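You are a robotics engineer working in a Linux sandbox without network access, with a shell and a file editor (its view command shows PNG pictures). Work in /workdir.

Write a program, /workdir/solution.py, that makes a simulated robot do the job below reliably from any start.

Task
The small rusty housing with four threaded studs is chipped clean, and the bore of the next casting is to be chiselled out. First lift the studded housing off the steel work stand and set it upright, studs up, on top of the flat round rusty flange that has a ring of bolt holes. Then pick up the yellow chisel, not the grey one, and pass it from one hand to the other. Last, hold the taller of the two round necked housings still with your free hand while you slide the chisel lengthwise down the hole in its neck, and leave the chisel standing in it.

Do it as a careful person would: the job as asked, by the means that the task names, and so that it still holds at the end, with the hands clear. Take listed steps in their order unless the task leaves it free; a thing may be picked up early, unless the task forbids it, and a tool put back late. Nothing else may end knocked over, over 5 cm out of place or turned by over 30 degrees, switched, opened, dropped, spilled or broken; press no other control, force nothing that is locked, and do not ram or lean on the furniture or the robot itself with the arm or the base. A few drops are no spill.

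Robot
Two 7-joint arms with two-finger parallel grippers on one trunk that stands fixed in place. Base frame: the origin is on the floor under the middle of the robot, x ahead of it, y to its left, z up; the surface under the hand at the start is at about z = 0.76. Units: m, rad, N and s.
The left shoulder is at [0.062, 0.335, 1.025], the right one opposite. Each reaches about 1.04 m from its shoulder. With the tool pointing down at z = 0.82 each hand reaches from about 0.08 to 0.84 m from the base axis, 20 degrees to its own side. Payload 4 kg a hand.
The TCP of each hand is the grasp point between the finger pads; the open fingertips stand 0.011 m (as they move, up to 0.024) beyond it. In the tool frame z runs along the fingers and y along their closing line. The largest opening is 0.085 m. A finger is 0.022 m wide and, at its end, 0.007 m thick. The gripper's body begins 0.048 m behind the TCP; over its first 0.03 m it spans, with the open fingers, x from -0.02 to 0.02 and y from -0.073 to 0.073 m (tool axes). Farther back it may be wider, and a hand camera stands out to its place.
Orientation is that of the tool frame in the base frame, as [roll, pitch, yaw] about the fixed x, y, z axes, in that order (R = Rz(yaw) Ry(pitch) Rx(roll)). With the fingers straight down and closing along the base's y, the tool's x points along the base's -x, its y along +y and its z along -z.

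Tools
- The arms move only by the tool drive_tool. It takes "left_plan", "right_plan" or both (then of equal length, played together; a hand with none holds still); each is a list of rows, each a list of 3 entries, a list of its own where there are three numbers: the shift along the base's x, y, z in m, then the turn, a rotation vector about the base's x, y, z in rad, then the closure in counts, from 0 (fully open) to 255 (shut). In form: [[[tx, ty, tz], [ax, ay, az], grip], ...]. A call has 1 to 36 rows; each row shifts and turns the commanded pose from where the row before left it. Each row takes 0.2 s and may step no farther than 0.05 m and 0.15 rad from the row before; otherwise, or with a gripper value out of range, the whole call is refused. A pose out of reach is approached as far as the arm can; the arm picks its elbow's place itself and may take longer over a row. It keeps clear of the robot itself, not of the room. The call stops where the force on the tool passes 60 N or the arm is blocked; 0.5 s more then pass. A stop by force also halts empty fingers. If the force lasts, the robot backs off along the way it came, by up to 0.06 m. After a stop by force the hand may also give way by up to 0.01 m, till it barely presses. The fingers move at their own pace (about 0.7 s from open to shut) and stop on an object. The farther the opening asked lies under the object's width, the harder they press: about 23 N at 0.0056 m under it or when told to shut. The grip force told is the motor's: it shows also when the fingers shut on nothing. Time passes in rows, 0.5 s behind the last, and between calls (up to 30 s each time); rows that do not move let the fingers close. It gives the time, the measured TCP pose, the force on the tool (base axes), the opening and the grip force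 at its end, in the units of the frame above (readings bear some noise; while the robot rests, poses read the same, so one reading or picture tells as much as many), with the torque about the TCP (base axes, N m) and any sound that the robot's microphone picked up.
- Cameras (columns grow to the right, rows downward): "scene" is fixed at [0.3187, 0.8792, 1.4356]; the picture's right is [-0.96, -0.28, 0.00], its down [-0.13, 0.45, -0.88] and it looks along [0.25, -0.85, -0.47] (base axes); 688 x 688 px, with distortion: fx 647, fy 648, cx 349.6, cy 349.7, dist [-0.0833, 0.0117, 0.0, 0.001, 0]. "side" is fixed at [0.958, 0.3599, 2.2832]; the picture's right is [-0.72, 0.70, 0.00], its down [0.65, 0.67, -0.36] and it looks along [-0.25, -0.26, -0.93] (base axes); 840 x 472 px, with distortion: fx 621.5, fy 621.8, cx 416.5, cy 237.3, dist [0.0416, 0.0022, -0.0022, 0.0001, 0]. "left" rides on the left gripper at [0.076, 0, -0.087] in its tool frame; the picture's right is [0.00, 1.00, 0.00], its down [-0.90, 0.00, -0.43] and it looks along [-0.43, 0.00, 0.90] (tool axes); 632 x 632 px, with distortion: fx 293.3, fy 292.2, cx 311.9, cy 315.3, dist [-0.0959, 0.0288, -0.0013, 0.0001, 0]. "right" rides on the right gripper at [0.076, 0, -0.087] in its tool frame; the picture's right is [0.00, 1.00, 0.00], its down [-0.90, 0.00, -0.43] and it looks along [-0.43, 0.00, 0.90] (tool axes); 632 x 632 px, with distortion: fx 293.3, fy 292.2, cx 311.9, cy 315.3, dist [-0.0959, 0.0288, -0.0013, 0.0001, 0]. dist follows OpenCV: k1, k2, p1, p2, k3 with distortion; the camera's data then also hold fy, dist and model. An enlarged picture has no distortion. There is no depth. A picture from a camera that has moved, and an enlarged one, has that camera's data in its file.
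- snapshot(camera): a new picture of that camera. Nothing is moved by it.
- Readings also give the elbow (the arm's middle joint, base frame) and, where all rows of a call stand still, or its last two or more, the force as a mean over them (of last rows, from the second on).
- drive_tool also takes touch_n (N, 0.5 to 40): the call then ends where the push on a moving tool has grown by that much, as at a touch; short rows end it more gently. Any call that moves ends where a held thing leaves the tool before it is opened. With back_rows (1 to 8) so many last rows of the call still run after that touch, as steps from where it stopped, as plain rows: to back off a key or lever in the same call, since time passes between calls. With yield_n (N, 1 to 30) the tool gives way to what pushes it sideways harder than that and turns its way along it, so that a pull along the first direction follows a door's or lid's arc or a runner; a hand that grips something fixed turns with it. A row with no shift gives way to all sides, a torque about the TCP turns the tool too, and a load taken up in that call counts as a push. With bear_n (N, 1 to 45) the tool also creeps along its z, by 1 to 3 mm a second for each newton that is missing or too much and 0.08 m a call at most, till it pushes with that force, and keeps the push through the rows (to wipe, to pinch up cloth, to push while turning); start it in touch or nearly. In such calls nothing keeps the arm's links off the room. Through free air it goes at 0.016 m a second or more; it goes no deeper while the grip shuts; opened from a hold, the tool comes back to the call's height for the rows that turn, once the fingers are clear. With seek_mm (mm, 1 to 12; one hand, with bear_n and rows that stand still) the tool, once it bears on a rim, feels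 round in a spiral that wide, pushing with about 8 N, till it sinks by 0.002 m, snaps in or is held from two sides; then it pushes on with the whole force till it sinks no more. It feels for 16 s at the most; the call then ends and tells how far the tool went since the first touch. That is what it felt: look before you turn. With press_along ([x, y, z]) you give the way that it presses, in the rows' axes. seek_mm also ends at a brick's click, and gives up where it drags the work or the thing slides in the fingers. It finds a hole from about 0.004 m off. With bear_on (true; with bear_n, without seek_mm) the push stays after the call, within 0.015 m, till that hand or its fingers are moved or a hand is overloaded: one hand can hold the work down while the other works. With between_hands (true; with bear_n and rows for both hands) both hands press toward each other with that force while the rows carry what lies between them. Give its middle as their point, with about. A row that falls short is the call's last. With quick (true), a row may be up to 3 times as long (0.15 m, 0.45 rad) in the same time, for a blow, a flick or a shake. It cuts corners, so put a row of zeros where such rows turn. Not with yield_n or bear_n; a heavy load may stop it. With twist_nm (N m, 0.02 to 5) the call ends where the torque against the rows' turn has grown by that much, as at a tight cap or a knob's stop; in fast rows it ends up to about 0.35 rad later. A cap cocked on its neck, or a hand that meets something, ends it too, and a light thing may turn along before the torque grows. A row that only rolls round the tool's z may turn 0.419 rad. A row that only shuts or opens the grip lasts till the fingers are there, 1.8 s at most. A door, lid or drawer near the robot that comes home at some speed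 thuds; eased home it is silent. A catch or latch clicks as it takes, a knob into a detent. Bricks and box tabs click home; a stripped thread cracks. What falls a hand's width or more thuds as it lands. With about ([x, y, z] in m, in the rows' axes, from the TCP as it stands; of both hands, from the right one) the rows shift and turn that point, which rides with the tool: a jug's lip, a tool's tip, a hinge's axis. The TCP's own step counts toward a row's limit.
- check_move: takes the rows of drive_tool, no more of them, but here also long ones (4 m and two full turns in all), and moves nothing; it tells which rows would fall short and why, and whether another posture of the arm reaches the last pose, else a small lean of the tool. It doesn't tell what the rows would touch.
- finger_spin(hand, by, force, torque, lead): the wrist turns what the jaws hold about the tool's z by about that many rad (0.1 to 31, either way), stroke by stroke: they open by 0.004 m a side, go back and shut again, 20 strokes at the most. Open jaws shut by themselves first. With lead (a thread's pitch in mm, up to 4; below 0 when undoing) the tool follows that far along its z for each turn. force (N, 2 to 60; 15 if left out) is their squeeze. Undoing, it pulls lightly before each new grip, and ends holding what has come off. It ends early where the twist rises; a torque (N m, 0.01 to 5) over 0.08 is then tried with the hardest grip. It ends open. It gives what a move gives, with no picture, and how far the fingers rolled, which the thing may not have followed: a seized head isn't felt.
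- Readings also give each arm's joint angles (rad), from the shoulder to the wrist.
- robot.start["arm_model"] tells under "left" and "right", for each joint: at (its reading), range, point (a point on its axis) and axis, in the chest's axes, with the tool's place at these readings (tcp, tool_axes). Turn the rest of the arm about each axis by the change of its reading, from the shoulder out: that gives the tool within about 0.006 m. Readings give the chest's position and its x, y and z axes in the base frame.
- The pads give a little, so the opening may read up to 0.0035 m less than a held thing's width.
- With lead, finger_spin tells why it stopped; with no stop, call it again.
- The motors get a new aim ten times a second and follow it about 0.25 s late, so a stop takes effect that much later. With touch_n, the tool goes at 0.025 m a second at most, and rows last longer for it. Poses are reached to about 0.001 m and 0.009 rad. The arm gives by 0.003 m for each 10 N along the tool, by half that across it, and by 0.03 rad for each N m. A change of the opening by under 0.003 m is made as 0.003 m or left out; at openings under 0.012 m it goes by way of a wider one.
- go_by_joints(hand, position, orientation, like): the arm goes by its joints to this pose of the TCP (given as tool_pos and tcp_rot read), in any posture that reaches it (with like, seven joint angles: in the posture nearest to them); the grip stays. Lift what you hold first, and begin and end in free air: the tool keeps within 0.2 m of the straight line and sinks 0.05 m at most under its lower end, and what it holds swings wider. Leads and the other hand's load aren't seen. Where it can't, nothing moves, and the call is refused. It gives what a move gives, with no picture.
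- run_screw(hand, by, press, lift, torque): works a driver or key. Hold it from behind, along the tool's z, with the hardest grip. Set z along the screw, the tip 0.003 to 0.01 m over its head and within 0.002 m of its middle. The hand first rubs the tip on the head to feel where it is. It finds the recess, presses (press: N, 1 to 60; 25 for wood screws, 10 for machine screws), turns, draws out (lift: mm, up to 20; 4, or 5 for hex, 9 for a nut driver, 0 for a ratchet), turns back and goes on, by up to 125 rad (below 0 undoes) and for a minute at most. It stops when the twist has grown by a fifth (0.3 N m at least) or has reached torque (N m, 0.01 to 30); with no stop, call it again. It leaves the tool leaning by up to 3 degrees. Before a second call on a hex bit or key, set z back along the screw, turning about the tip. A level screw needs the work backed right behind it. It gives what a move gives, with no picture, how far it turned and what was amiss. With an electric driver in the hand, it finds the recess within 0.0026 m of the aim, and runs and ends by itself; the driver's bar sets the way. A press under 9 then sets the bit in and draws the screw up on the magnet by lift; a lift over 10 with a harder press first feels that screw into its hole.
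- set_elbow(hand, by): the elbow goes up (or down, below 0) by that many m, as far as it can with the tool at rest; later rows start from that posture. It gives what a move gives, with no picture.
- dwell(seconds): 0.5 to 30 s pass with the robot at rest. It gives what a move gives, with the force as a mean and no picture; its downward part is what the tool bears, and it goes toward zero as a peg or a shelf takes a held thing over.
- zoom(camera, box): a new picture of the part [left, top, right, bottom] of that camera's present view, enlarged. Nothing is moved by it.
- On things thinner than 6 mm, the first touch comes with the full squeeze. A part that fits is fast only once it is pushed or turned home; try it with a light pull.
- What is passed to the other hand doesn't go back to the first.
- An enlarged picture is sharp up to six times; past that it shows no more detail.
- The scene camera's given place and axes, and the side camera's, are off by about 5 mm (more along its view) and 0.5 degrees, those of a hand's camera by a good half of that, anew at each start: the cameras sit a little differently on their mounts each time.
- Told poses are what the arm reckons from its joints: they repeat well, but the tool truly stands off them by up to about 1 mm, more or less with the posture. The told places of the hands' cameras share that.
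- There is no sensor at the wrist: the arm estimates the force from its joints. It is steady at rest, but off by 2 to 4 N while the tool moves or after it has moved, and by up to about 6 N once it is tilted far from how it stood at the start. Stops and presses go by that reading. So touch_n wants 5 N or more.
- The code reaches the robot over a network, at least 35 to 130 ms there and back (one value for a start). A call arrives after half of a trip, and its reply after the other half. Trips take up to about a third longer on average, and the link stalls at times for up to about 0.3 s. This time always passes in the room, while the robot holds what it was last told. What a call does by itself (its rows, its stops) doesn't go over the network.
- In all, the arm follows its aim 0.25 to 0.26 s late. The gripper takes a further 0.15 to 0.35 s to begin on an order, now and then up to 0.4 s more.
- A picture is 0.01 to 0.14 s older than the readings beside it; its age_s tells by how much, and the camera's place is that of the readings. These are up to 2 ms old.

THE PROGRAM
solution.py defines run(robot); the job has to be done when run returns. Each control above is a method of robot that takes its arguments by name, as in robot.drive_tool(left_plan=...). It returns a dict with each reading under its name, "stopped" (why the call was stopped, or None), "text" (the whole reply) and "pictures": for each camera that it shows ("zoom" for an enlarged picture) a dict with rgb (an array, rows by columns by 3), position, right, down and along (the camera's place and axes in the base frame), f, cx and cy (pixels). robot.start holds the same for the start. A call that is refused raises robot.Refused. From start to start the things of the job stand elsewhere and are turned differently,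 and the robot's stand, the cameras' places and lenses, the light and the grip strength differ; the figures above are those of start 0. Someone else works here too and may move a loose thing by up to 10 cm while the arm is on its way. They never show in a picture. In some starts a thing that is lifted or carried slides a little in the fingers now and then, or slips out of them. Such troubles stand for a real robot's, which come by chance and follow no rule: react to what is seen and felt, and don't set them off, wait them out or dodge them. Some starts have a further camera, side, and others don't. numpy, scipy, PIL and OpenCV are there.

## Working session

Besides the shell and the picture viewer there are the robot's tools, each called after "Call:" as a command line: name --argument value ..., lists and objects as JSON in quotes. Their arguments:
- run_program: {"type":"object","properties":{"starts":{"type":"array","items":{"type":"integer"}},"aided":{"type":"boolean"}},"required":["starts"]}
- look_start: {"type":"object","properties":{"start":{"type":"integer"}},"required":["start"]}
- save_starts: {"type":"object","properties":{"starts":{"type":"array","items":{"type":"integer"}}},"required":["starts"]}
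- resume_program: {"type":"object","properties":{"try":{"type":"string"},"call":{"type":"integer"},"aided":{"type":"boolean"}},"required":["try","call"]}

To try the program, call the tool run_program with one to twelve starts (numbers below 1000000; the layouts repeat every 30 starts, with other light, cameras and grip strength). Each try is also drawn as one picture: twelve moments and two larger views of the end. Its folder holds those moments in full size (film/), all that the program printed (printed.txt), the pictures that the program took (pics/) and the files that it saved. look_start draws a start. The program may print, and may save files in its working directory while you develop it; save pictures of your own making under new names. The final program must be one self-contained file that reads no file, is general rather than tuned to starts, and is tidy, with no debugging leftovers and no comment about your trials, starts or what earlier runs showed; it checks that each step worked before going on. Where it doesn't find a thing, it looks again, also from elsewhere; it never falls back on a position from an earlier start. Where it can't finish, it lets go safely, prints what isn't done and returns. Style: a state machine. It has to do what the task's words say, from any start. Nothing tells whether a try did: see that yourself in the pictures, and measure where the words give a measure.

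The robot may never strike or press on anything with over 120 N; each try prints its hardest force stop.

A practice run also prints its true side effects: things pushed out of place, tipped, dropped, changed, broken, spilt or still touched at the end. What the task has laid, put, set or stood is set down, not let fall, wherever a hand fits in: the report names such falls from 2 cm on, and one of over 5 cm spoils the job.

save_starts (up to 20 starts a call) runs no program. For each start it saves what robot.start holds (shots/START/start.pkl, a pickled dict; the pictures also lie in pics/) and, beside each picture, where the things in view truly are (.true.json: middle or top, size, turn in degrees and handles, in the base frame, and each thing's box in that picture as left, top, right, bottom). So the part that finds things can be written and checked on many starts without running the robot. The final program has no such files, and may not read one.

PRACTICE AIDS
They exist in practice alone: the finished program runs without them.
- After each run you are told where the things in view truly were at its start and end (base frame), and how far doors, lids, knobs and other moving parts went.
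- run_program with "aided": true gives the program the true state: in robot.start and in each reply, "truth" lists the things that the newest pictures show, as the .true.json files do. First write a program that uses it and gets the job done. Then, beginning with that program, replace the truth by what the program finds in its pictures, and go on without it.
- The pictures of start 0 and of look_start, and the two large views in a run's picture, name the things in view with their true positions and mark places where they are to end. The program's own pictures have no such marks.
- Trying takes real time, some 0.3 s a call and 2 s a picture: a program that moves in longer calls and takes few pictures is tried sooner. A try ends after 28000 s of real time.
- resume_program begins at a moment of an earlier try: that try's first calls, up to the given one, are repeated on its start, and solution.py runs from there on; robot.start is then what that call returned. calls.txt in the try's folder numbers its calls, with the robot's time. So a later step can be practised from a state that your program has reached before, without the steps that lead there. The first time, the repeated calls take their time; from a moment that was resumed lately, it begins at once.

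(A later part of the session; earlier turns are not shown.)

```bash
cd /workdir && cat build.sh && cat src/a_geometry.py src/b_vision.py
```

```text
#!/bin/sh
cd /workdir
cat src/a_geometry.py src/b_vision.py src/c_things.py src/d_robot.py src/e_job.py > final.py
if [ "$1" = final ]; then cp final.py solution.py; else cat final.py dev/probe.py $1 > solution.py; fi
python3 -c "import ast;ast.parse(open('/workdir/solution.py').read())" && wc -l solution.py
"""Set the studded housing on the flange, pass the yellow chisel from hand to hand and
stand it in the bore of the taller necked housing while the free hand holds that still."""
from collections import Counter, namedtuple

import cv2
import numpy as np
from scipy.spatial.transform import Rotation

rad = np.radians
X, Y, UP = np.eye(3)
TABLE = 0.76
WORK_LOW, WORK_HIGH = np.array([0.26, -0.65, TABLE]), np.array([1.05, 0.65, TABLE])

# The gripper, in its tool frame.
FULL_OPENING = 0.085
WRIST_BACK = 0.31
CAMERA_AT = np.array([0.076, 0.0, -0.087])
CAMERA_DIP = 0.444

# The sizes of the things.
RING_RADIUS, RING_BORE, RING_THICKNESS = 0.0515, 0.0285, 0.007
HOUSING_HEIGHT = 0.0535         # from its foot to the face that carries the studs
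FLANGE_RADIUS, FLANGE_BORE, FLANGE_HEIGHT = 0.071, 0.035, 0.030
NECK_RADIUS, NECK_BORE, CASTING_RADIUS = 0.0305, 0.020, 0.068
CHISEL_LENGTH, CHISEL_WIDTH = 0.196, 0.022
STAND_HALF, STAND_HEIGHT = 0.139, 0.195


# ---------------------------------------------------------------- geometry

def unit(v):
    v = np.asarray(v, float)
    return v / np.linalg.norm(v)


def length(v):
    return float(np.linalg.norm(v))


def wrap(angle):
    return (angle + np.pi) % (2 * np.pi) - np.pi


def azimuth(v):
    return float(np.arctan2(v[1], v[0]))


def heading(az):
    return np.array([np.cos(az), np.sin(az), 0.0])


def at_height(point, z):
    return np.array([point[0], point[1], z])


def angle_between(a, b):
    return float(np.arccos(np.clip(unit(a) @ unit(b), -1, 1)))


def turn(rotation_vector):
    return Rotation.from_rotvec(rotation_vector).as_matrix()


def turn_between(before, after):
    return Rotation.from_matrix(after @ before.T).as_rotvec()


def turn_onto(a, b):
    """The shortest turn that takes direction a to direction b."""
    return turn(unit(np.cross(a, b) + 1e-12) * angle_between(a, b))


def axes(z, y):
    """The frame with this z axis whose y axis lies nearest to y."""
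    z = unit(z)
    y = unit(y - z * (y @ z))
    return np.column_stack([np.cross(y, z), y, z])


def aim(az, dip, roll=0.0):
    """The tool pointing towards az and dip under the level; without roll its camera is on top."""
    return turn(UP * az) @ turn(Y * dip) @ axes(X, -Y) @ turn(UP * roll)


def view_pose(eye, target, az):
    """The tool pose that puts its camera at eye, looking at target, with the picture's top towards az."""
    R = axes(np.subtract(target, eye), heading(az - np.pi / 2)) @ turn(Y * CAMERA_DIP)
    return eye - R @ CAMERA_AT, R


def grid(*ranges):
    return np.stack(np.meshgrid(*ranges, indexing="ij"), -1).reshape(-1, len(ranges))


def fingertip(opening):
    """How far the fingertips stand beyond the TCP."""
    return 0.024 - 0.013 * (opening / FULL_OPENING) ** 3


# ---------------------------------------------------------------- pictures

EDGE, YELLOW, RUST, GREY, DARK, SEEN = range(6)


def gripper_hulls(p, R, opening):
    """Convex parts, as corner points, that together cover a gripper."""
    def slab(half_x, y0, y1, z):
        return grid([-half_x, half_x], [y0, y1], [z])

    half = opening / 2
    tip = fingertip(opening) + 0.002
    parts = [np.vstack([slab(0.021, -0.04, 0.04, -0.052), slab(0.04, -0.04, 0.04, -0.082)])]
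    for side in (-1, 1):
        pad = slab(0.012, side * (half - 0.001), side * (half + 0.011), tip - 0.036)
        parts.append(np.vstack([pad, pad + 0.036 * UP]))
        parts.append(np.vstack([slab(0.016, side * (half - 0.001), side * (half + 0.02), tip - 0.044),
                                slab(0.021, side * 0.004, side * 0.075, -0.075), pad]))
    return [p + part @ R.T for part in parts]


class View:
    """A picture freed of distortion, as maps of edges and colours; the grippers are blanked out."""

    def __init__(self, picture, hulls=()):
        self.eye = np.array(picture["position"], float)
        self.axes = np.array([picture["right"], picture["down"], picture["along"]], float)
        self.f = float(picture["f"])
        self.middle = np.array([picture["cx"], picture["cy"]], np.float32)
        rgb = np.ascontiguousarray(picture["rgb"])
        if picture.get("dist") is not None:
            ideal = np.array([[self.f, 0, self.middle[0]], [0, self.f, self.middle[1]], [0, 0, 1]])
            real = ideal.copy()
            real[1, 1] = picture.get("fy", self.f)
            rgb = cv2.undistort(rgb, real, np.array(picture["dist"], float), None, ideal)
        self.rgb = rgb
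        clear = np.ones(rgb.shape[:2], np.uint8)
        for hull in hulls:
            seen = (hull - self.eye) @ self.axes.T
            if seen[:, 2].min() > 0.005:
                cv2.fillConvexPoly(clear, cv2.convexHull(self.pixels(seen).astype(np.int32)), 0)
        self.sharp = self.measure(rgb) * clear[..., None]
        self.blurred = {}

    @staticmethod
    def measure(rgb):
        """Per pixel: the edge direction as a doubled angle, and how yellow, rusty, grey and dark it is."""
        def ramp(value, low, high):
            return np.clip((value - low) / (high - low), 0, 1)

        colour = cv2.GaussianBlur(rgb.astype(np.float32), (0, 0), 0.9)
        du, dv = (cv2.Sobel(np.sqrt(colour + 10), -1, *order, scale=1 / 8) for order in ((1, 0), (0, 1)))
        uu, vv, uv = (du * du).mean(-1), (dv * dv).mean(-1), (du * dv).mean(-1)
        strength = uu + vv + 0.06
        red, green, blue = cv2.split(colour)
        top = colour.max(-1)
        yellow = ramp((green - blue) / (top + 15), 0.35, 0.46)
        rust = ramp((red - green) / (top + 10), 0.14, 0.26) * (1 - yellow)
        grey = ramp((top - colour.min(-1)) / (top + 10), 0.40, 0.22)
        dark = ramp(top / np.percentile(top, 90), 0.45, 0.20)
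        return np.dstack([(vv - uu) / strength, -2 * uv / strength, yellow, rust, grey, dark, np.ones_like(top)])

    def pixels(self, seen):
        return seen[..., :2] / np.maximum(seen[..., 2:], 1e-3) * self.f + self.middle

    def read(self, image, seen):
        """The values of a map at a two-dimensional array of points given in the camera's axes."""
        where = np.clip(self.pixels(seen), -9, 9999).astype(np.float32)
        return cv2.remap(image, where, None, cv2.INTER_LINEAR)

    def maps(self, blur, near):
        """The maps, smeared by about blur metres for a thing at near."""
        octave = int(np.clip(round(np.log2(self.f * blur / length(near - self.eye))), -1, 5))
        if octave not in self.blurred:
            self.blurred[octave] = cv2.GaussianBlur(self.sharp, (0, 0), 2.0 ** octave)
        return self.blurred[octave]

    def colour(self, channel, points, blur):
        """How much of a colour lies at each point, and whether this view shows the point at all."""
        seen = (points - self.eye) @ self.axes.T
        image = np.dstack([self.maps(blur, points.mean(0))[..., channel + 1], self.sharp[..., SEEN + 1]])
        parts = np.array_split(seen, len(seen) // 30000 + 1)
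        return np.vstack([self.read(image, part[None])[0] for part in parts]).T


# ---------------------------------------------------------------- models

Found = namedtuple("Found", "at R score")


class Model:
    """Samples on a thing's outline and faces, each with the edge or colour expected there.

    A sample has a place, the direction of its edge, a sideways offset as seen from the camera
    (the outline of a rod), a facing (it is hidden when that points away) and a weight.
    """

    def __init__(self, *groups):
        table = np.vstack(groups).astype(np.float32)
        self.place, self.along, self.facing = table[:, 0:3], table[:, 3:6], table[:, 6:9]
        self.offset = table[:, 9]
        self.weight = table[:, 10:]

    def score(self, view, at, R, blur):
        """How well each of many poses agrees with the view."""
        image = view.maps(blur, at.mean(0))
        total = []
        for first in range(0, len(at), 2000):
            frame = (view.axes @ R[first:first + 2000]).transpose(0, 2, 1).astype(np.float32)
            shift = ((at[first:first + 2000] - view.eye) @ view.axes.T).astype(np.float32)
            seen, along = self.place @ frame + shift[:, None], self.along @ frame
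            side = np.cross(along, seen)
            values = view.read(image, seen + side * (self.offset / np.sqrt((side * side).sum(-1) + 1e-12))[..., None])
            du, dv = side[..., 1], -side[..., 0]
            values[..., 1] = (values[..., 0] * (du * du - dv * dv) + values[..., 1] * 2 * du * dv) / (du * du + dv * dv + 1e-12)
            shown = ((self.facing @ frame) * seen).sum(-1) <= 0
            total.append(((values[..., 1:] * self.weight).sum(-1) * shown).sum(-1))
        return np.concatenate(total)


def samples(place, along, facing, offset, channel, weight, par=0.0):
    """Rows for a Model. A sample that is in sight counts against it when it reads less than par."""
    weights = weight / len(place) * (np.eye(6)[channel] - par * np.eye(6)[SEEN])
    columns = [place, along, facing, np.reshape(offset, (-1, 1)), weights]
    return np.hstack([np.broadcast_to(c, (len(place), np.shape(c)[-1])) for c in columns])


def circle(radius, z, channel, weight, count=24, facing=0):
    out = np.array([heading(a) for a in np.arange(count) * 2 * np.pi / count])
    return samples(out * radius + z * UP, np.cross(UP, out), out * facing, 0.0, channel, weight)


def rod(heights, offsets, channel, weight, middle=(0, 0), par=0.0):
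    table = grid([middle[0]], [middle[1]], heights, offsets)
    return samples(table[:, :3], UP, np.zeros(3), table[:, 3], channel, weight, par)


def edge(start, end, weight, count=10):
    return samples(np.linspace(start, end, count + 2)[1:-1], unit(np.subtract(end, start)), np.zeros(3), 0.0, EDGE, weight)


def agreement(model, views, at, R, blur):
    return sum(model.score(view, at, R, blur) for view in views)


def refine(model, views, at, R, freedom, blurs):
    """Climb to the best pose nearby. The rows of freedom are the likely steps, as shift and turn.

    The score that comes back is the mean over the two views that agree best.
    """
    random = np.random.default_rng(0)
    count = len(freedom)
    mean, spread = np.zeros(count), np.eye(count)
    for blur in blurs:
        spread = spread + np.eye(count) * (0.5 * blur / blurs[0]) ** 2
        for _ in range(4):
            trials = random.multivariate_normal(mean, spread, 50 * count)
            steps = trials @ freedom
            scores = agreement(model, views, at + steps[:, :3], turn(steps[:, 3:]) @ R, blur)
            best = trials[np.argsort(-scores)[:6 * count]]
            spread = 0.3 * spread + 0.7 * (best - mean).T @ (best - mean) / len(best)
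            mean = best.mean(0)
    step = mean @ freedom
    at, R = at + step[:3], turn(step[3:]) @ R
    scores = sorted(float(model.score(view, at[None], R[None], blurs[-1])[0]) for view in views)
    return Found(at, R, float(np.mean(scores[-2:])))


def freedom(shifts, shift, turns=(), angle=0.0):
    none = np.zeros(3)
    return np.array([np.r_[shift * v, none] for v in shifts] + [np.r_[none, angle * v] for v in turns])
```

```bash
cd /workdir && cat src/c_things.py
```

```text
# The studded housing, from the middle of its upper face; x points through a window between two ribs.
STUDS = [0.040 * heading(rad(a))[:2] for a in (45, 135, 225, 315)]
RING = Model(circle(RING_RADIUS, 0, EDGE, 1.0), circle(RING_BORE, 0, EDGE, 0.7, 16),
             circle(0.012, 0, DARK, 0.2, 4), circle(0.04, 0, DARK, -0.2, 8))
HOUSING = Model(
    circle(RING_RADIUS, 0, EDGE, 1.0, 48), circle(RING_BORE, 0, EDGE, 0.6, 32),
    circle(RING_RADIUS, -RING_THICKNESS, EDGE, 0.6, 32, facing=1),
    circle(0.054, RING_THICKNESS - HOUSING_HEIGHT, EDGE, 0.5, 32, facing=1),
    circle(0.054, -HOUSING_HEIGHT, EDGE, 0.5, 32, facing=1),
    *[rod(np.linspace(0.005, 0.02, 5), [-0.0036, 0.0036], EDGE, 0.2, stud) for stud in STUDS],
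    *[rod(np.linspace(0.006, 0.021, 5), [0], GREY, 0.2, stud) for stud in STUDS])

# The flange, from the middle of its upper face.
FLANGE = Model(
    circle(FLANGE_RADIUS, 0, EDGE, 1.0, 40), circle(FLANGE_BORE, 0, EDGE, 0.8),
    circle(FLANGE_RADIUS, -FLANGE_HEIGHT, EDGE, 0.5, facing=1),
    circle(0.043, 0, RUST, 0.3, 12), circle(0.065, 0, RUST, 0.3, 12), circle(0.015, 0, RUST, -0.5, 8),
    circle(0.043, 0, DARK, -0.3, 12), circle(0.09, -FLANGE_HEIGHT, RUST, -0.3, 12))

# A necked housing, from the middle of the mouth of its bore.
MOUTH = Model(
    circle(NECK_BORE, 0, EDGE, 1.0), circle(NECK_RADIUS, 0, EDGE, 0.6),
    circle(0.013, 0, DARK, 0.8, 8), circle(0.022, 0, GREY, 0.4, 12), circle(0.025, 0, DARK, -0.8, 12),
    circle(0.04, -0.04, RUST, 0.4, 8))

# The chisel, from its middle; z points to the cutting edge, and the paint is worn off the blade.
ACROSS = [-0.01, -0.005, 0, 0.005, 0.01]
CHISEL = Model(
    rod(np.linspace(-0.088, 0.038, 26), ACROSS, YELLOW, 4.0, par=0.4),
    rod(np.linspace(0.043, 0.09, 10), ACROSS, YELLOW, 1.0, par=0.1),
    rod([-0.093, -0.098], ACROSS, YELLOW, -0.2),
    rod(np.linspace(-0.09, 0.09, 18), [-0.015, 0.015], YELLOW, -1.5),
    rod(np.linspace(-0.096, 0.04, 20), [-0.0115, 0.0115], EDGE, 0.8, par=0.3),
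    rod(np.linspace(0.046, 0.096, 8), [-0.0125, 0.0125], EDGE, 0.3, par=0.3),
    rod([-0.09, 0.098], ACROSS, EDGE, -0.2))


def stand_edges(out):
    """The edges of one side of the work stand, from the middle of its top."""
    middle, half = out * STAND_HALF, np.cross(UP, out) * STAND_HALF
    return [edge(middle - half, middle + half, 0.5, 14),
            edge(middle + half - 0.03 * UP, middle + half - STAND_HEIGHT * UP, 0.15, 6),
            samples(np.linspace(0.9 * middle - 0.9 * half, 0.9 * middle + 0.9 * half, 6), UP, np.zeros(3), 0.0, RUST, 0.1, 0.5)]


STAND = Model(*[part for out in (X, Y, -X, -Y) for part in stand_edges(out)])


def pad_edges(side):
    """The edges of a fully open finger pad that its own camera sees, in the tool frame."""
    face, inner, outer = side * 0.043, side * 0.0457, side * 0.051
    top, bottom, root, tip = 0.0093, -0.0106, -0.026, 0.011
    return [edge([top, inner, root], [top, inner, tip], 1.0), edge([top, outer, root], [top, outer, tip], 0.8),
            edge([top, inner, root], [top, outer, root], 0.5, 5), edge([top, face, tip], [top, outer, tip], 0.5, 5),
            edge([bottom, face, root], [bottom, face, tip], 1.0), edge([top, face, tip], [bottom, face, tip], 0.6)]


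PADS = Model(*pad_edges(-1), *pad_edges(1))


# ---------------------------------------------------------------- finding the things

def lattice(low, high, step):
    return grid(*[np.arange(a, b + step / 2, step) for a, b in zip(low, high)])


def coloured(views, places, channel, blur, least, seen_by=1):
    """Those places that enough views show, and show in this colour."""
    amount, shown = sum(view.colour(channel, places, blur) for view in views)
    return places[(shown > seen_by - 0.5) & (amount > least * shown)]


def candidates(model, views, places, turns, blur, count, apart):
    """The best few poses among all places in all turns, at least apart from each other."""
    at, R = np.repeat(places, len(turns), axis=0), np.tile(turns, (len(places), 1, 1))
    scores = agreement(model, views, at, R, blur) if len(at) else np.zeros(0)
    picked = []
    while len(at) and len(picked) < count:
        best = scores.argmax()
        picked.append((at[best], R[best]))
        far = np.linalg.norm(at - at[best], axis=1) > apart
        at, R, scores = at[far], R[far], scores[far]
    return picked


def best_of(finds, least):
    best = max(finds, key=lambda found: found.score, default=None)
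    return best if best and best.score >= least else None


def leanings(*rings):
    """Upright, and count ways of leaning by each angle."""
    return np.array([np.eye(3)] + [turn(heading(2 * np.pi * k / count) * angle)
                                   for angle, count in rings for k in range(count)])


def mount_error(picture, p, R):
    """How far a hand's camera sits off its told place, in the tool frame: the open pads show it."""
    views = [View(picture)]
    (at, _), = candidates(PADS, views, p + lattice([-0.009] * 3, [0.009] * 3, 0.001), R[None], 0.0005, 1, 1)
    pads = refine(PADS, views, at, R, freedom((X, Y, UP), 0.001), (0.0005, 0.0002))
    return (p - pads.at) @ R if pads.score > 4 else np.zeros(3)


def fit_housing(views, at, R):
    """The whole pose of the studded housing, given its upper ring roughly."""
    ring = refine(RING, views, at, R, freedom((X, Y, UP), 0.008, (X, Y), 0.2), (0.004, 0.002))
    turns = ring.R @ turn(np.outer(rad(np.arange(0, 90, 3)), UP))
    (at, R), = candidates(HOUSING, views, ring.at[None], turns, 0.002, 1, 1)
    return refine(HOUSING, views, at, R, freedom((X, Y, UP), 0.003, (X, Y, UP), 0.06), (0.002, 0.001, 0.0005))


def find_housing(views, low, high, tries):
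    places = coloured(views, lattice(low, high, 0.01), RUST, 0.015, 0.4, 2)
    starts = candidates(RING, views, places, leanings((0.45, 8)), 0.004, tries, 0.025)
    return best_of([fit_housing(views, at, R) for at, R in starts], 1.2)


def find_stand(views, near):
    middle = at_height(near, TABLE + STAND_HEIGHT)
    places = middle + lattice([-0.14, -0.14, 0], [0.14, 0.14, 0], 0.01)
    starts = candidates(STAND, views, places, turn(np.outer(rad(np.arange(0, 90, 4)), UP)), 0.006, 3, 0.03)
    loose = freedom((X, Y), 0.008, (UP,), 0.04)
    return best_of([refine(STAND, views, at, R, loose, (0.004, 0.002)) for at, R in starts], 0.5)


def find_flange(views, low, high, least, apart_from=()):
    places = lattice(at_height(low, TABLE + FLANGE_HEIGHT), at_height(high, TABLE + FLANGE_HEIGHT), 0.008)
    for other in apart_from:
        places = places[np.linalg.norm((places - other)[:, :2], axis=1) > 0.1]
    starts = candidates(FLANGE, views, coloured(views, places, RUST, 0.04, 0.15), leanings(), 0.005, 3, 0.03)
    loose = freedom((X, Y), 0.006)
    return best_of([refine(FLANGE, views, at, R, loose, (0.004, 0.002, 0.001)) for at, R in starts], least)


def find_mouths(views, low, high):
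    """The mouths of necked housings in a box, the clearest first."""
    places = coloured(views, lattice(low, high, 0.008), DARK, 0.008, 0.25, min(2, len(views)))
    loose = freedom((X, Y, UP) if high[2] > low[2] else (X, Y), 0.005)
    finds = [refine(MOUTH, views, at, R, loose, (0.003, 0.0015, 0.0008))
             for at, R in candidates(MOUTH, views, places, leanings(), 0.004, 6, 0.05)]
    mouths = []
    for found in sorted(finds, key=lambda found: -found.score):
        if found.score > 2.0 and all(length((found.at - other.at)[:2]) > 0.1 for other in mouths):
            mouths.append(found)
    return mouths


def fit_chisel(views, at, R, shifts, turns, slide=0.1, either_way=True):
    """The chisel near a pose: first its line, then where along it and which way round it lies."""
    at, R, _ = refine(CHISEL, views, at, R, freedom(shifts, 0.008, turns, 0.1), (0.005, 0.0025))
    places = at + np.outer(np.arange(-slide, slide, 0.002), R[:, 2])
    finds = []
    for way in (R, R @ turn(X * np.pi))[:1 + either_way]:
        (start, _), = candidates(CHISEL, views, places, way[None], 0.0015, 1, 1)
        finds.append(refine(CHISEL, views, start, way, freedom(shifts, 0.002, turns, 0.02), (0.0015, 0.001)))
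    return best_of(finds, -np.inf)


def rod_starts(views, places, directions, seen_by):
    places = coloured(views, places, YELLOW, 0.012, 0.15, seen_by)
    return candidates(CHISEL, views, places, np.array([turn_onto(UP, d) for d in directions]), 0.006, 2, 0.05)


def find_loose_chisel(views):
    """The chisel anywhere on the table, lying flat or propped up on something."""
    lying = UP * CHISEL_WIDTH / 2
    level = [heading(a) for a in rad(np.arange(0, 360, 12))]
    starts = rod_starts(views, lattice(WORK_LOW + lying, WORK_HIGH + lying, 0.01), level, 1)
    flat = best_of([fit_chisel(views, at, R, (X, Y), (UP,)) for at, R in starts], 1.0)
    sloping = [d * np.cos(a) + UP * np.sin(a) for d in level for a in rad([-60, -40, -20, 0, 20, 40, 60])]
    starts = rod_starts(views, lattice(WORK_LOW + lying, WORK_HIGH + 0.11 * UP, 0.012), sloping, 2)
    propped = best_of([fit_chisel(views, at, R, (X, Y, UP), R.T[:2]) for at, R in starts], 1.0)
    return propped if propped and (not flat or propped.score > flat.score + 0.2) else flat


def refind_chisel(views, known):
    """The chisel at the height and slope that it had, wherever it has gone within a hand's length."""
    places = known.at + lattice([-0.13, -0.13, 0], [0.13, 0.13, 0], 0.008)
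    directions = turn(np.outer(rad(np.arange(0, 360, 10)), UP)) @ known.R[:, 2]
    return best_of([fit_chisel(views, at, R, (X, Y), (UP,)) for at, R in rod_starts(views, places, directions, 1)], 0.8)
```

```bash
cd /workdir && cat src/d_robot.py
```

```text
# ---------------------------------------------------------------- what stands in the way

class Block(namedtuple("Block", "at az half_length half_width rounding low high")):
    """An upright prism with rounded corners: a cylinder, a slab or a lying rod."""

    def distance(self, points):
        local = np.abs((points - self.at) @ turn(UP * self.az))[..., :2]
        beside = np.linalg.norm(np.maximum(local - [self.half_length, self.half_width], 0), axis=-1) - self.rounding
        over = np.maximum(points[..., 2] - self.high, self.low - points[..., 2])
        return np.where((beside > 0) & (over > 0), np.hypot(beside, over), np.maximum(beside, over))


def cylinder(at, radius, high):
    return Block(at, 0.0, 0.0, 0.0, radius, TABLE, high)


def gripper_balls(opening):
    """Balls that fill the hand and its wrist, as rows of x, y, z and radius in the tool frame."""
    half, tip = opening / 2, fingertip(opening)
    balls = [(0, 0, -0.075, 0.028), (0.08, 0, -0.095, 0.028), (-0.033, 0, -0.095, 0.026)]
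    balls += [(0, 0, z, 0.046) for z in np.linspace(-0.12, -WRIST_BACK, 5)]
    for side in (-1, 1):
        balls += [(x, side * (half + 0.004), tip - 0.005, 0.005) for x in (-0.007, 0.007)]
        balls += [(0, side * (half + 0.008), tip - 0.022, 0.01), (0, side * (half + 0.014), tip - 0.05, 0.016),
                  (0, side * (0.045 + 0.28 * half), -0.065, 0.018), (0.055, side * 0.025, -0.14, 0.025)]
    return np.array(balls)


def hand_clearance(blocks, p, R, opening, way_in):
    """The least gap between the hand and the blocks, while it comes way_in along its z to the pose."""
    balls = gripper_balls(opening)
    points = (p - np.outer(np.linspace(0, way_in, 4), R[:, 2]))[:, None] + balls[:, :3] @ R.T
    return min((block.distance(points) - balls[:, 3]).min() for block in blocks)


# ---------------------------------------------------------------- the arms

class Setback(Exception):
    """A step went wrong."""


class Chain:
    """An arm's kinematics, for choosing the posture in which it goes to a pose."""

    def __init__(self, start, side):
        model = start["arm_model"][side]
        base, chest = np.array(start["chest position"]), np.array(start["chest axes"]).T
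        self.zero = np.array(model["at"])
        self.low, self.high = np.array(model["range"]).T
        self.points = np.array(model["point"]) @ chest.T + base
        self.axes = np.array([unit(chest @ axis) for axis in model["axis"]])
        self.tcp, self.tool = chest @ model["tcp"] + base, chest @ np.array(model["tool_axes"]).T
        self.shoulder = at_height(self.points[0], self.points[1, 2])

    def forward(self, joints):
        """The tool's pose and its Jacobian."""
        R, shift, points, spins = np.eye(3), np.zeros(3), [], []
        for point, axis, step in zip(self.points, self.axes, turn(self.axes * (joints - self.zero)[:, None])):
            points.append(R @ point + shift)
            spins.append(R @ axis)
            R, shift = R @ step, shift + R @ (point - step @ point)
        p = R @ self.tcp + shift
        return p, R @ self.tool, np.hstack([np.cross(spins, p - np.array(points)), 0.3 * np.array(spins)]).T

    def posture(self, p, R, swivel):
        """Joint angles for a pose, with the elbow on top or swung aside by swivel, and the wrist unwound."""
        pan = np.sign(self.axes[0, 2]) * azimuth(p - WRIST_BACK * R[:, 2] - self.shoulder)
        choices = []
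        for bend, roll in grid([1.0, -1.0], [-2.0, 0.0, 2.0]):
            joints = np.array([pan, 0.6, swivel, 1.4, 0.0, bend, roll])
            for step in range(60):
                here, tool, jacobian = self.forward(joints)
                miss = np.r_[p - here, 0.3 * turn_between(tool, R)]
                pull = np.array([0, 0, 30, 0, 6, 0, 2]) * 1e-4 * (step < 40)
                wish = pull * (np.array([0, 0, swivel, 0, 0, 0, 0]) - joints)
                damping = np.diag(pull + (1e-3 if step < 40 else 1e-4))
                change = np.linalg.solve(jacobian.T @ jacobian + damping, jacobian.T @ miss + wish)
                joints = np.clip(joints + change / max(1, np.abs(change).max() / 0.4), self.low + 0.03, self.high - 0.03)
            choices.append((1000 * length(miss) + 3 * (joints[2] - swivel) ** 2 + 0.6 * joints[4] ** 2
                            + 0.1 * joints[6] ** 2, joints.tolist()))
        return min(choices)[1]


class Rig:
    """The link to the robot, with its latest readings. It notices when a hand has lost its load."""

    def __init__(self, robot):
        self.robot, self.readings = robot, dict(robot.start)
        self.arms = [Arm(self, side) for side in ("left", "right")]

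    def call(self, control, **arguments):
        try:
            reply = getattr(self.robot, control)(**arguments)
        except self.robot.Refused as refusal:
            raise Setback(f"{control} was refused: {refusal}") from refusal
        self.readings.update(reply)
        for arm in self.arms:
            if arm.load and not arm.load.fits(arm.opening):
                name, arm.load = arm.load.name, None
                raise Setback(f"the {name} slipped out of the {arm.side} hand")
        return reply


class Load(namedtuple("Load", "name at R")):
    """What a hand holds, and its pose in the tool frame."""

    def fits(self, opening):
        least, most = {"housing": (0.005, 0.013), "chisel": (0.016, 0.029)}[self.name]
        return least < opening < most


class Arm:
    def __init__(self, rig, side):
        self.rig, self.side = rig, side
        self.chain = Chain(rig.readings, side)
        self.shoulder = self.chain.shoulder
        self.closure, self.load = 0, None
        self.lens = rig.readings["pictures"][side]
        self.camera_error = mount_error(self.lens, self.p, self.R)

    @property
    def p(self):
        return np.array(self.rig.readings[f"{self.side}_tool_pos"])

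    @property
    def R(self):
        return Rotation.from_euler("xyz", self.rig.readings[f"{self.side}_tcp_rot"]).as_matrix()

    @property
    def opening(self):
        return self.rig.readings[f"{self.side}_gripper_width"]

    def bearing(self, point):
        return azimuth(point - self.shoulder)

    def stretch(self, p, R):
        return length(p - WRIST_BACK * R[:, 2] - self.shoulder)

    def reaches(self, p, R):
        return 0.26 < self.stretch(p, R) < 0.72

    def within_reach(self, p, R):
        """The place p, drawn towards the shoulder as far as the arm needs."""
        inward = -heading(self.bearing(p - WRIST_BACK * R[:, 2]))
        return next((q for q in p + np.outer(np.arange(0, 0.4, 0.01), inward) if self.stretch(q, R) < 0.7), p)

    def drive(self, rows, **limits):
        for first in range(0, len(rows), 36):
            stopped = self.rig.call("drive_tool", **{f"{self.side}_plan": rows[first:first + 36]}, **limits)["stopped"]
            if stopped:
                return stopped
        return None

    def rows_to(self, p, R, step, spin):
        shift, twist = p - self.p, turn_between(self.R, self.R if R is None else R)
        count = max(1, int(np.ceil(max(length(shift) / step, length(twist) / spin))))
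        return [[(shift / count).tolist(), (twist / count).tolist(), self.closure]] * count

    def move(self, p, R=None, step=0.04, spin=0.12):
        """Go straight to a pose through free air."""
        stopped = self.drive(self.rows_to(p, R, step, spin))
        if stopped:
            raise Setback(f"the {self.side} arm {stopped}")
        if length(self.p - p) > 0.003:
            self.rig.call("dwell", seconds=0.6)

    def feel(self, p, R=None, step=0.005, touch=8):
        """Go slowly towards a pose till the hand touches something; tells how far it stayed short."""
        self.drive(self.rows_to(p, R, step, 0.03), touch_n=touch)
        return length(self.p - p)

    def jump(self, p, R, swivel=0.0):
        """Go to a pose by the joints, into a posture chosen afresh."""
        stopped = self.rig.call("go_by_joints", hand=self.side, position=[float(v) for v in p],
                                orientation=Rotation.from_matrix(R).as_euler("xyz").tolist(),
                                like=self.chain.posture(p, R, swivel))["stopped"]
        if stopped:
            raise Setback(f"the {self.side} arm {stopped}")

    def rise(self, height):
        if self.p[2] < height - 0.01:
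            self.move(self.within_reach(at_height(self.p, height), self.R))

    def back_off(self, distance):
        self.move(self.p - distance * self.R[:, 2], step=0.02)

    def set_fingers(self, opening):
        self.load = None
        self.closure = int(round(255 * (1 - opening / FULL_OPENING)))
        self.drive([[[0, 0, 0], [0, 0, 0], self.closure]])

    def grasp(self, name, thing, offset=0.0):
        """Shut the fingers on a thing, which they centre between them; tells whether they have it."""
        self.set_fingers(0.0)
        load = Load(name, (thing.at - self.p) @ self.R * [1, 0, 1] + offset * Y, self.R.T @ thing.R)
        self.load = load if load.fits(self.opening) else None
        return self.load is not None

    def look(self, field=None):
        """A view from the hand's camera; with field (half width over distance), its enlarged middle."""
        if field:
            half, u, v = self.lens["f"] * field, self.lens["cx"], self.lens["cy"]
            box = [int(u - half), int(v - half), int(u + half), int(v + half)]
            picture = self.rig.call("zoom", camera=self.side, box=box)["pictures"]["zoom"]
        else:
            picture = self.rig.call("snapshot", camera=self.side)["pictures"][self.side]
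        picture = dict(picture, position=picture["position"] + self.R @ self.camera_error)
        return View(picture, [hull for arm in self.rig.arms for hull in gripper_hulls(arm.p, arm.R, arm.opening)])

    def look_from(self, eye, target, radius=None, swivel=0.0):
        """Take the camera to eye, or as near as the arm reaches, and look at target."""
        eye, az = np.array(eye, float), self.bearing(target)
        while self.stretch(*view_pose(eye, target, az)) > 0.7 and length((eye - self.shoulder)[:2]) > 0.3:
            eye -= 0.02 * heading(self.bearing(eye))
        self.jump(*view_pose(eye, target, az), swivel)
        return self.look(radius and radius / length(target - eye))
```

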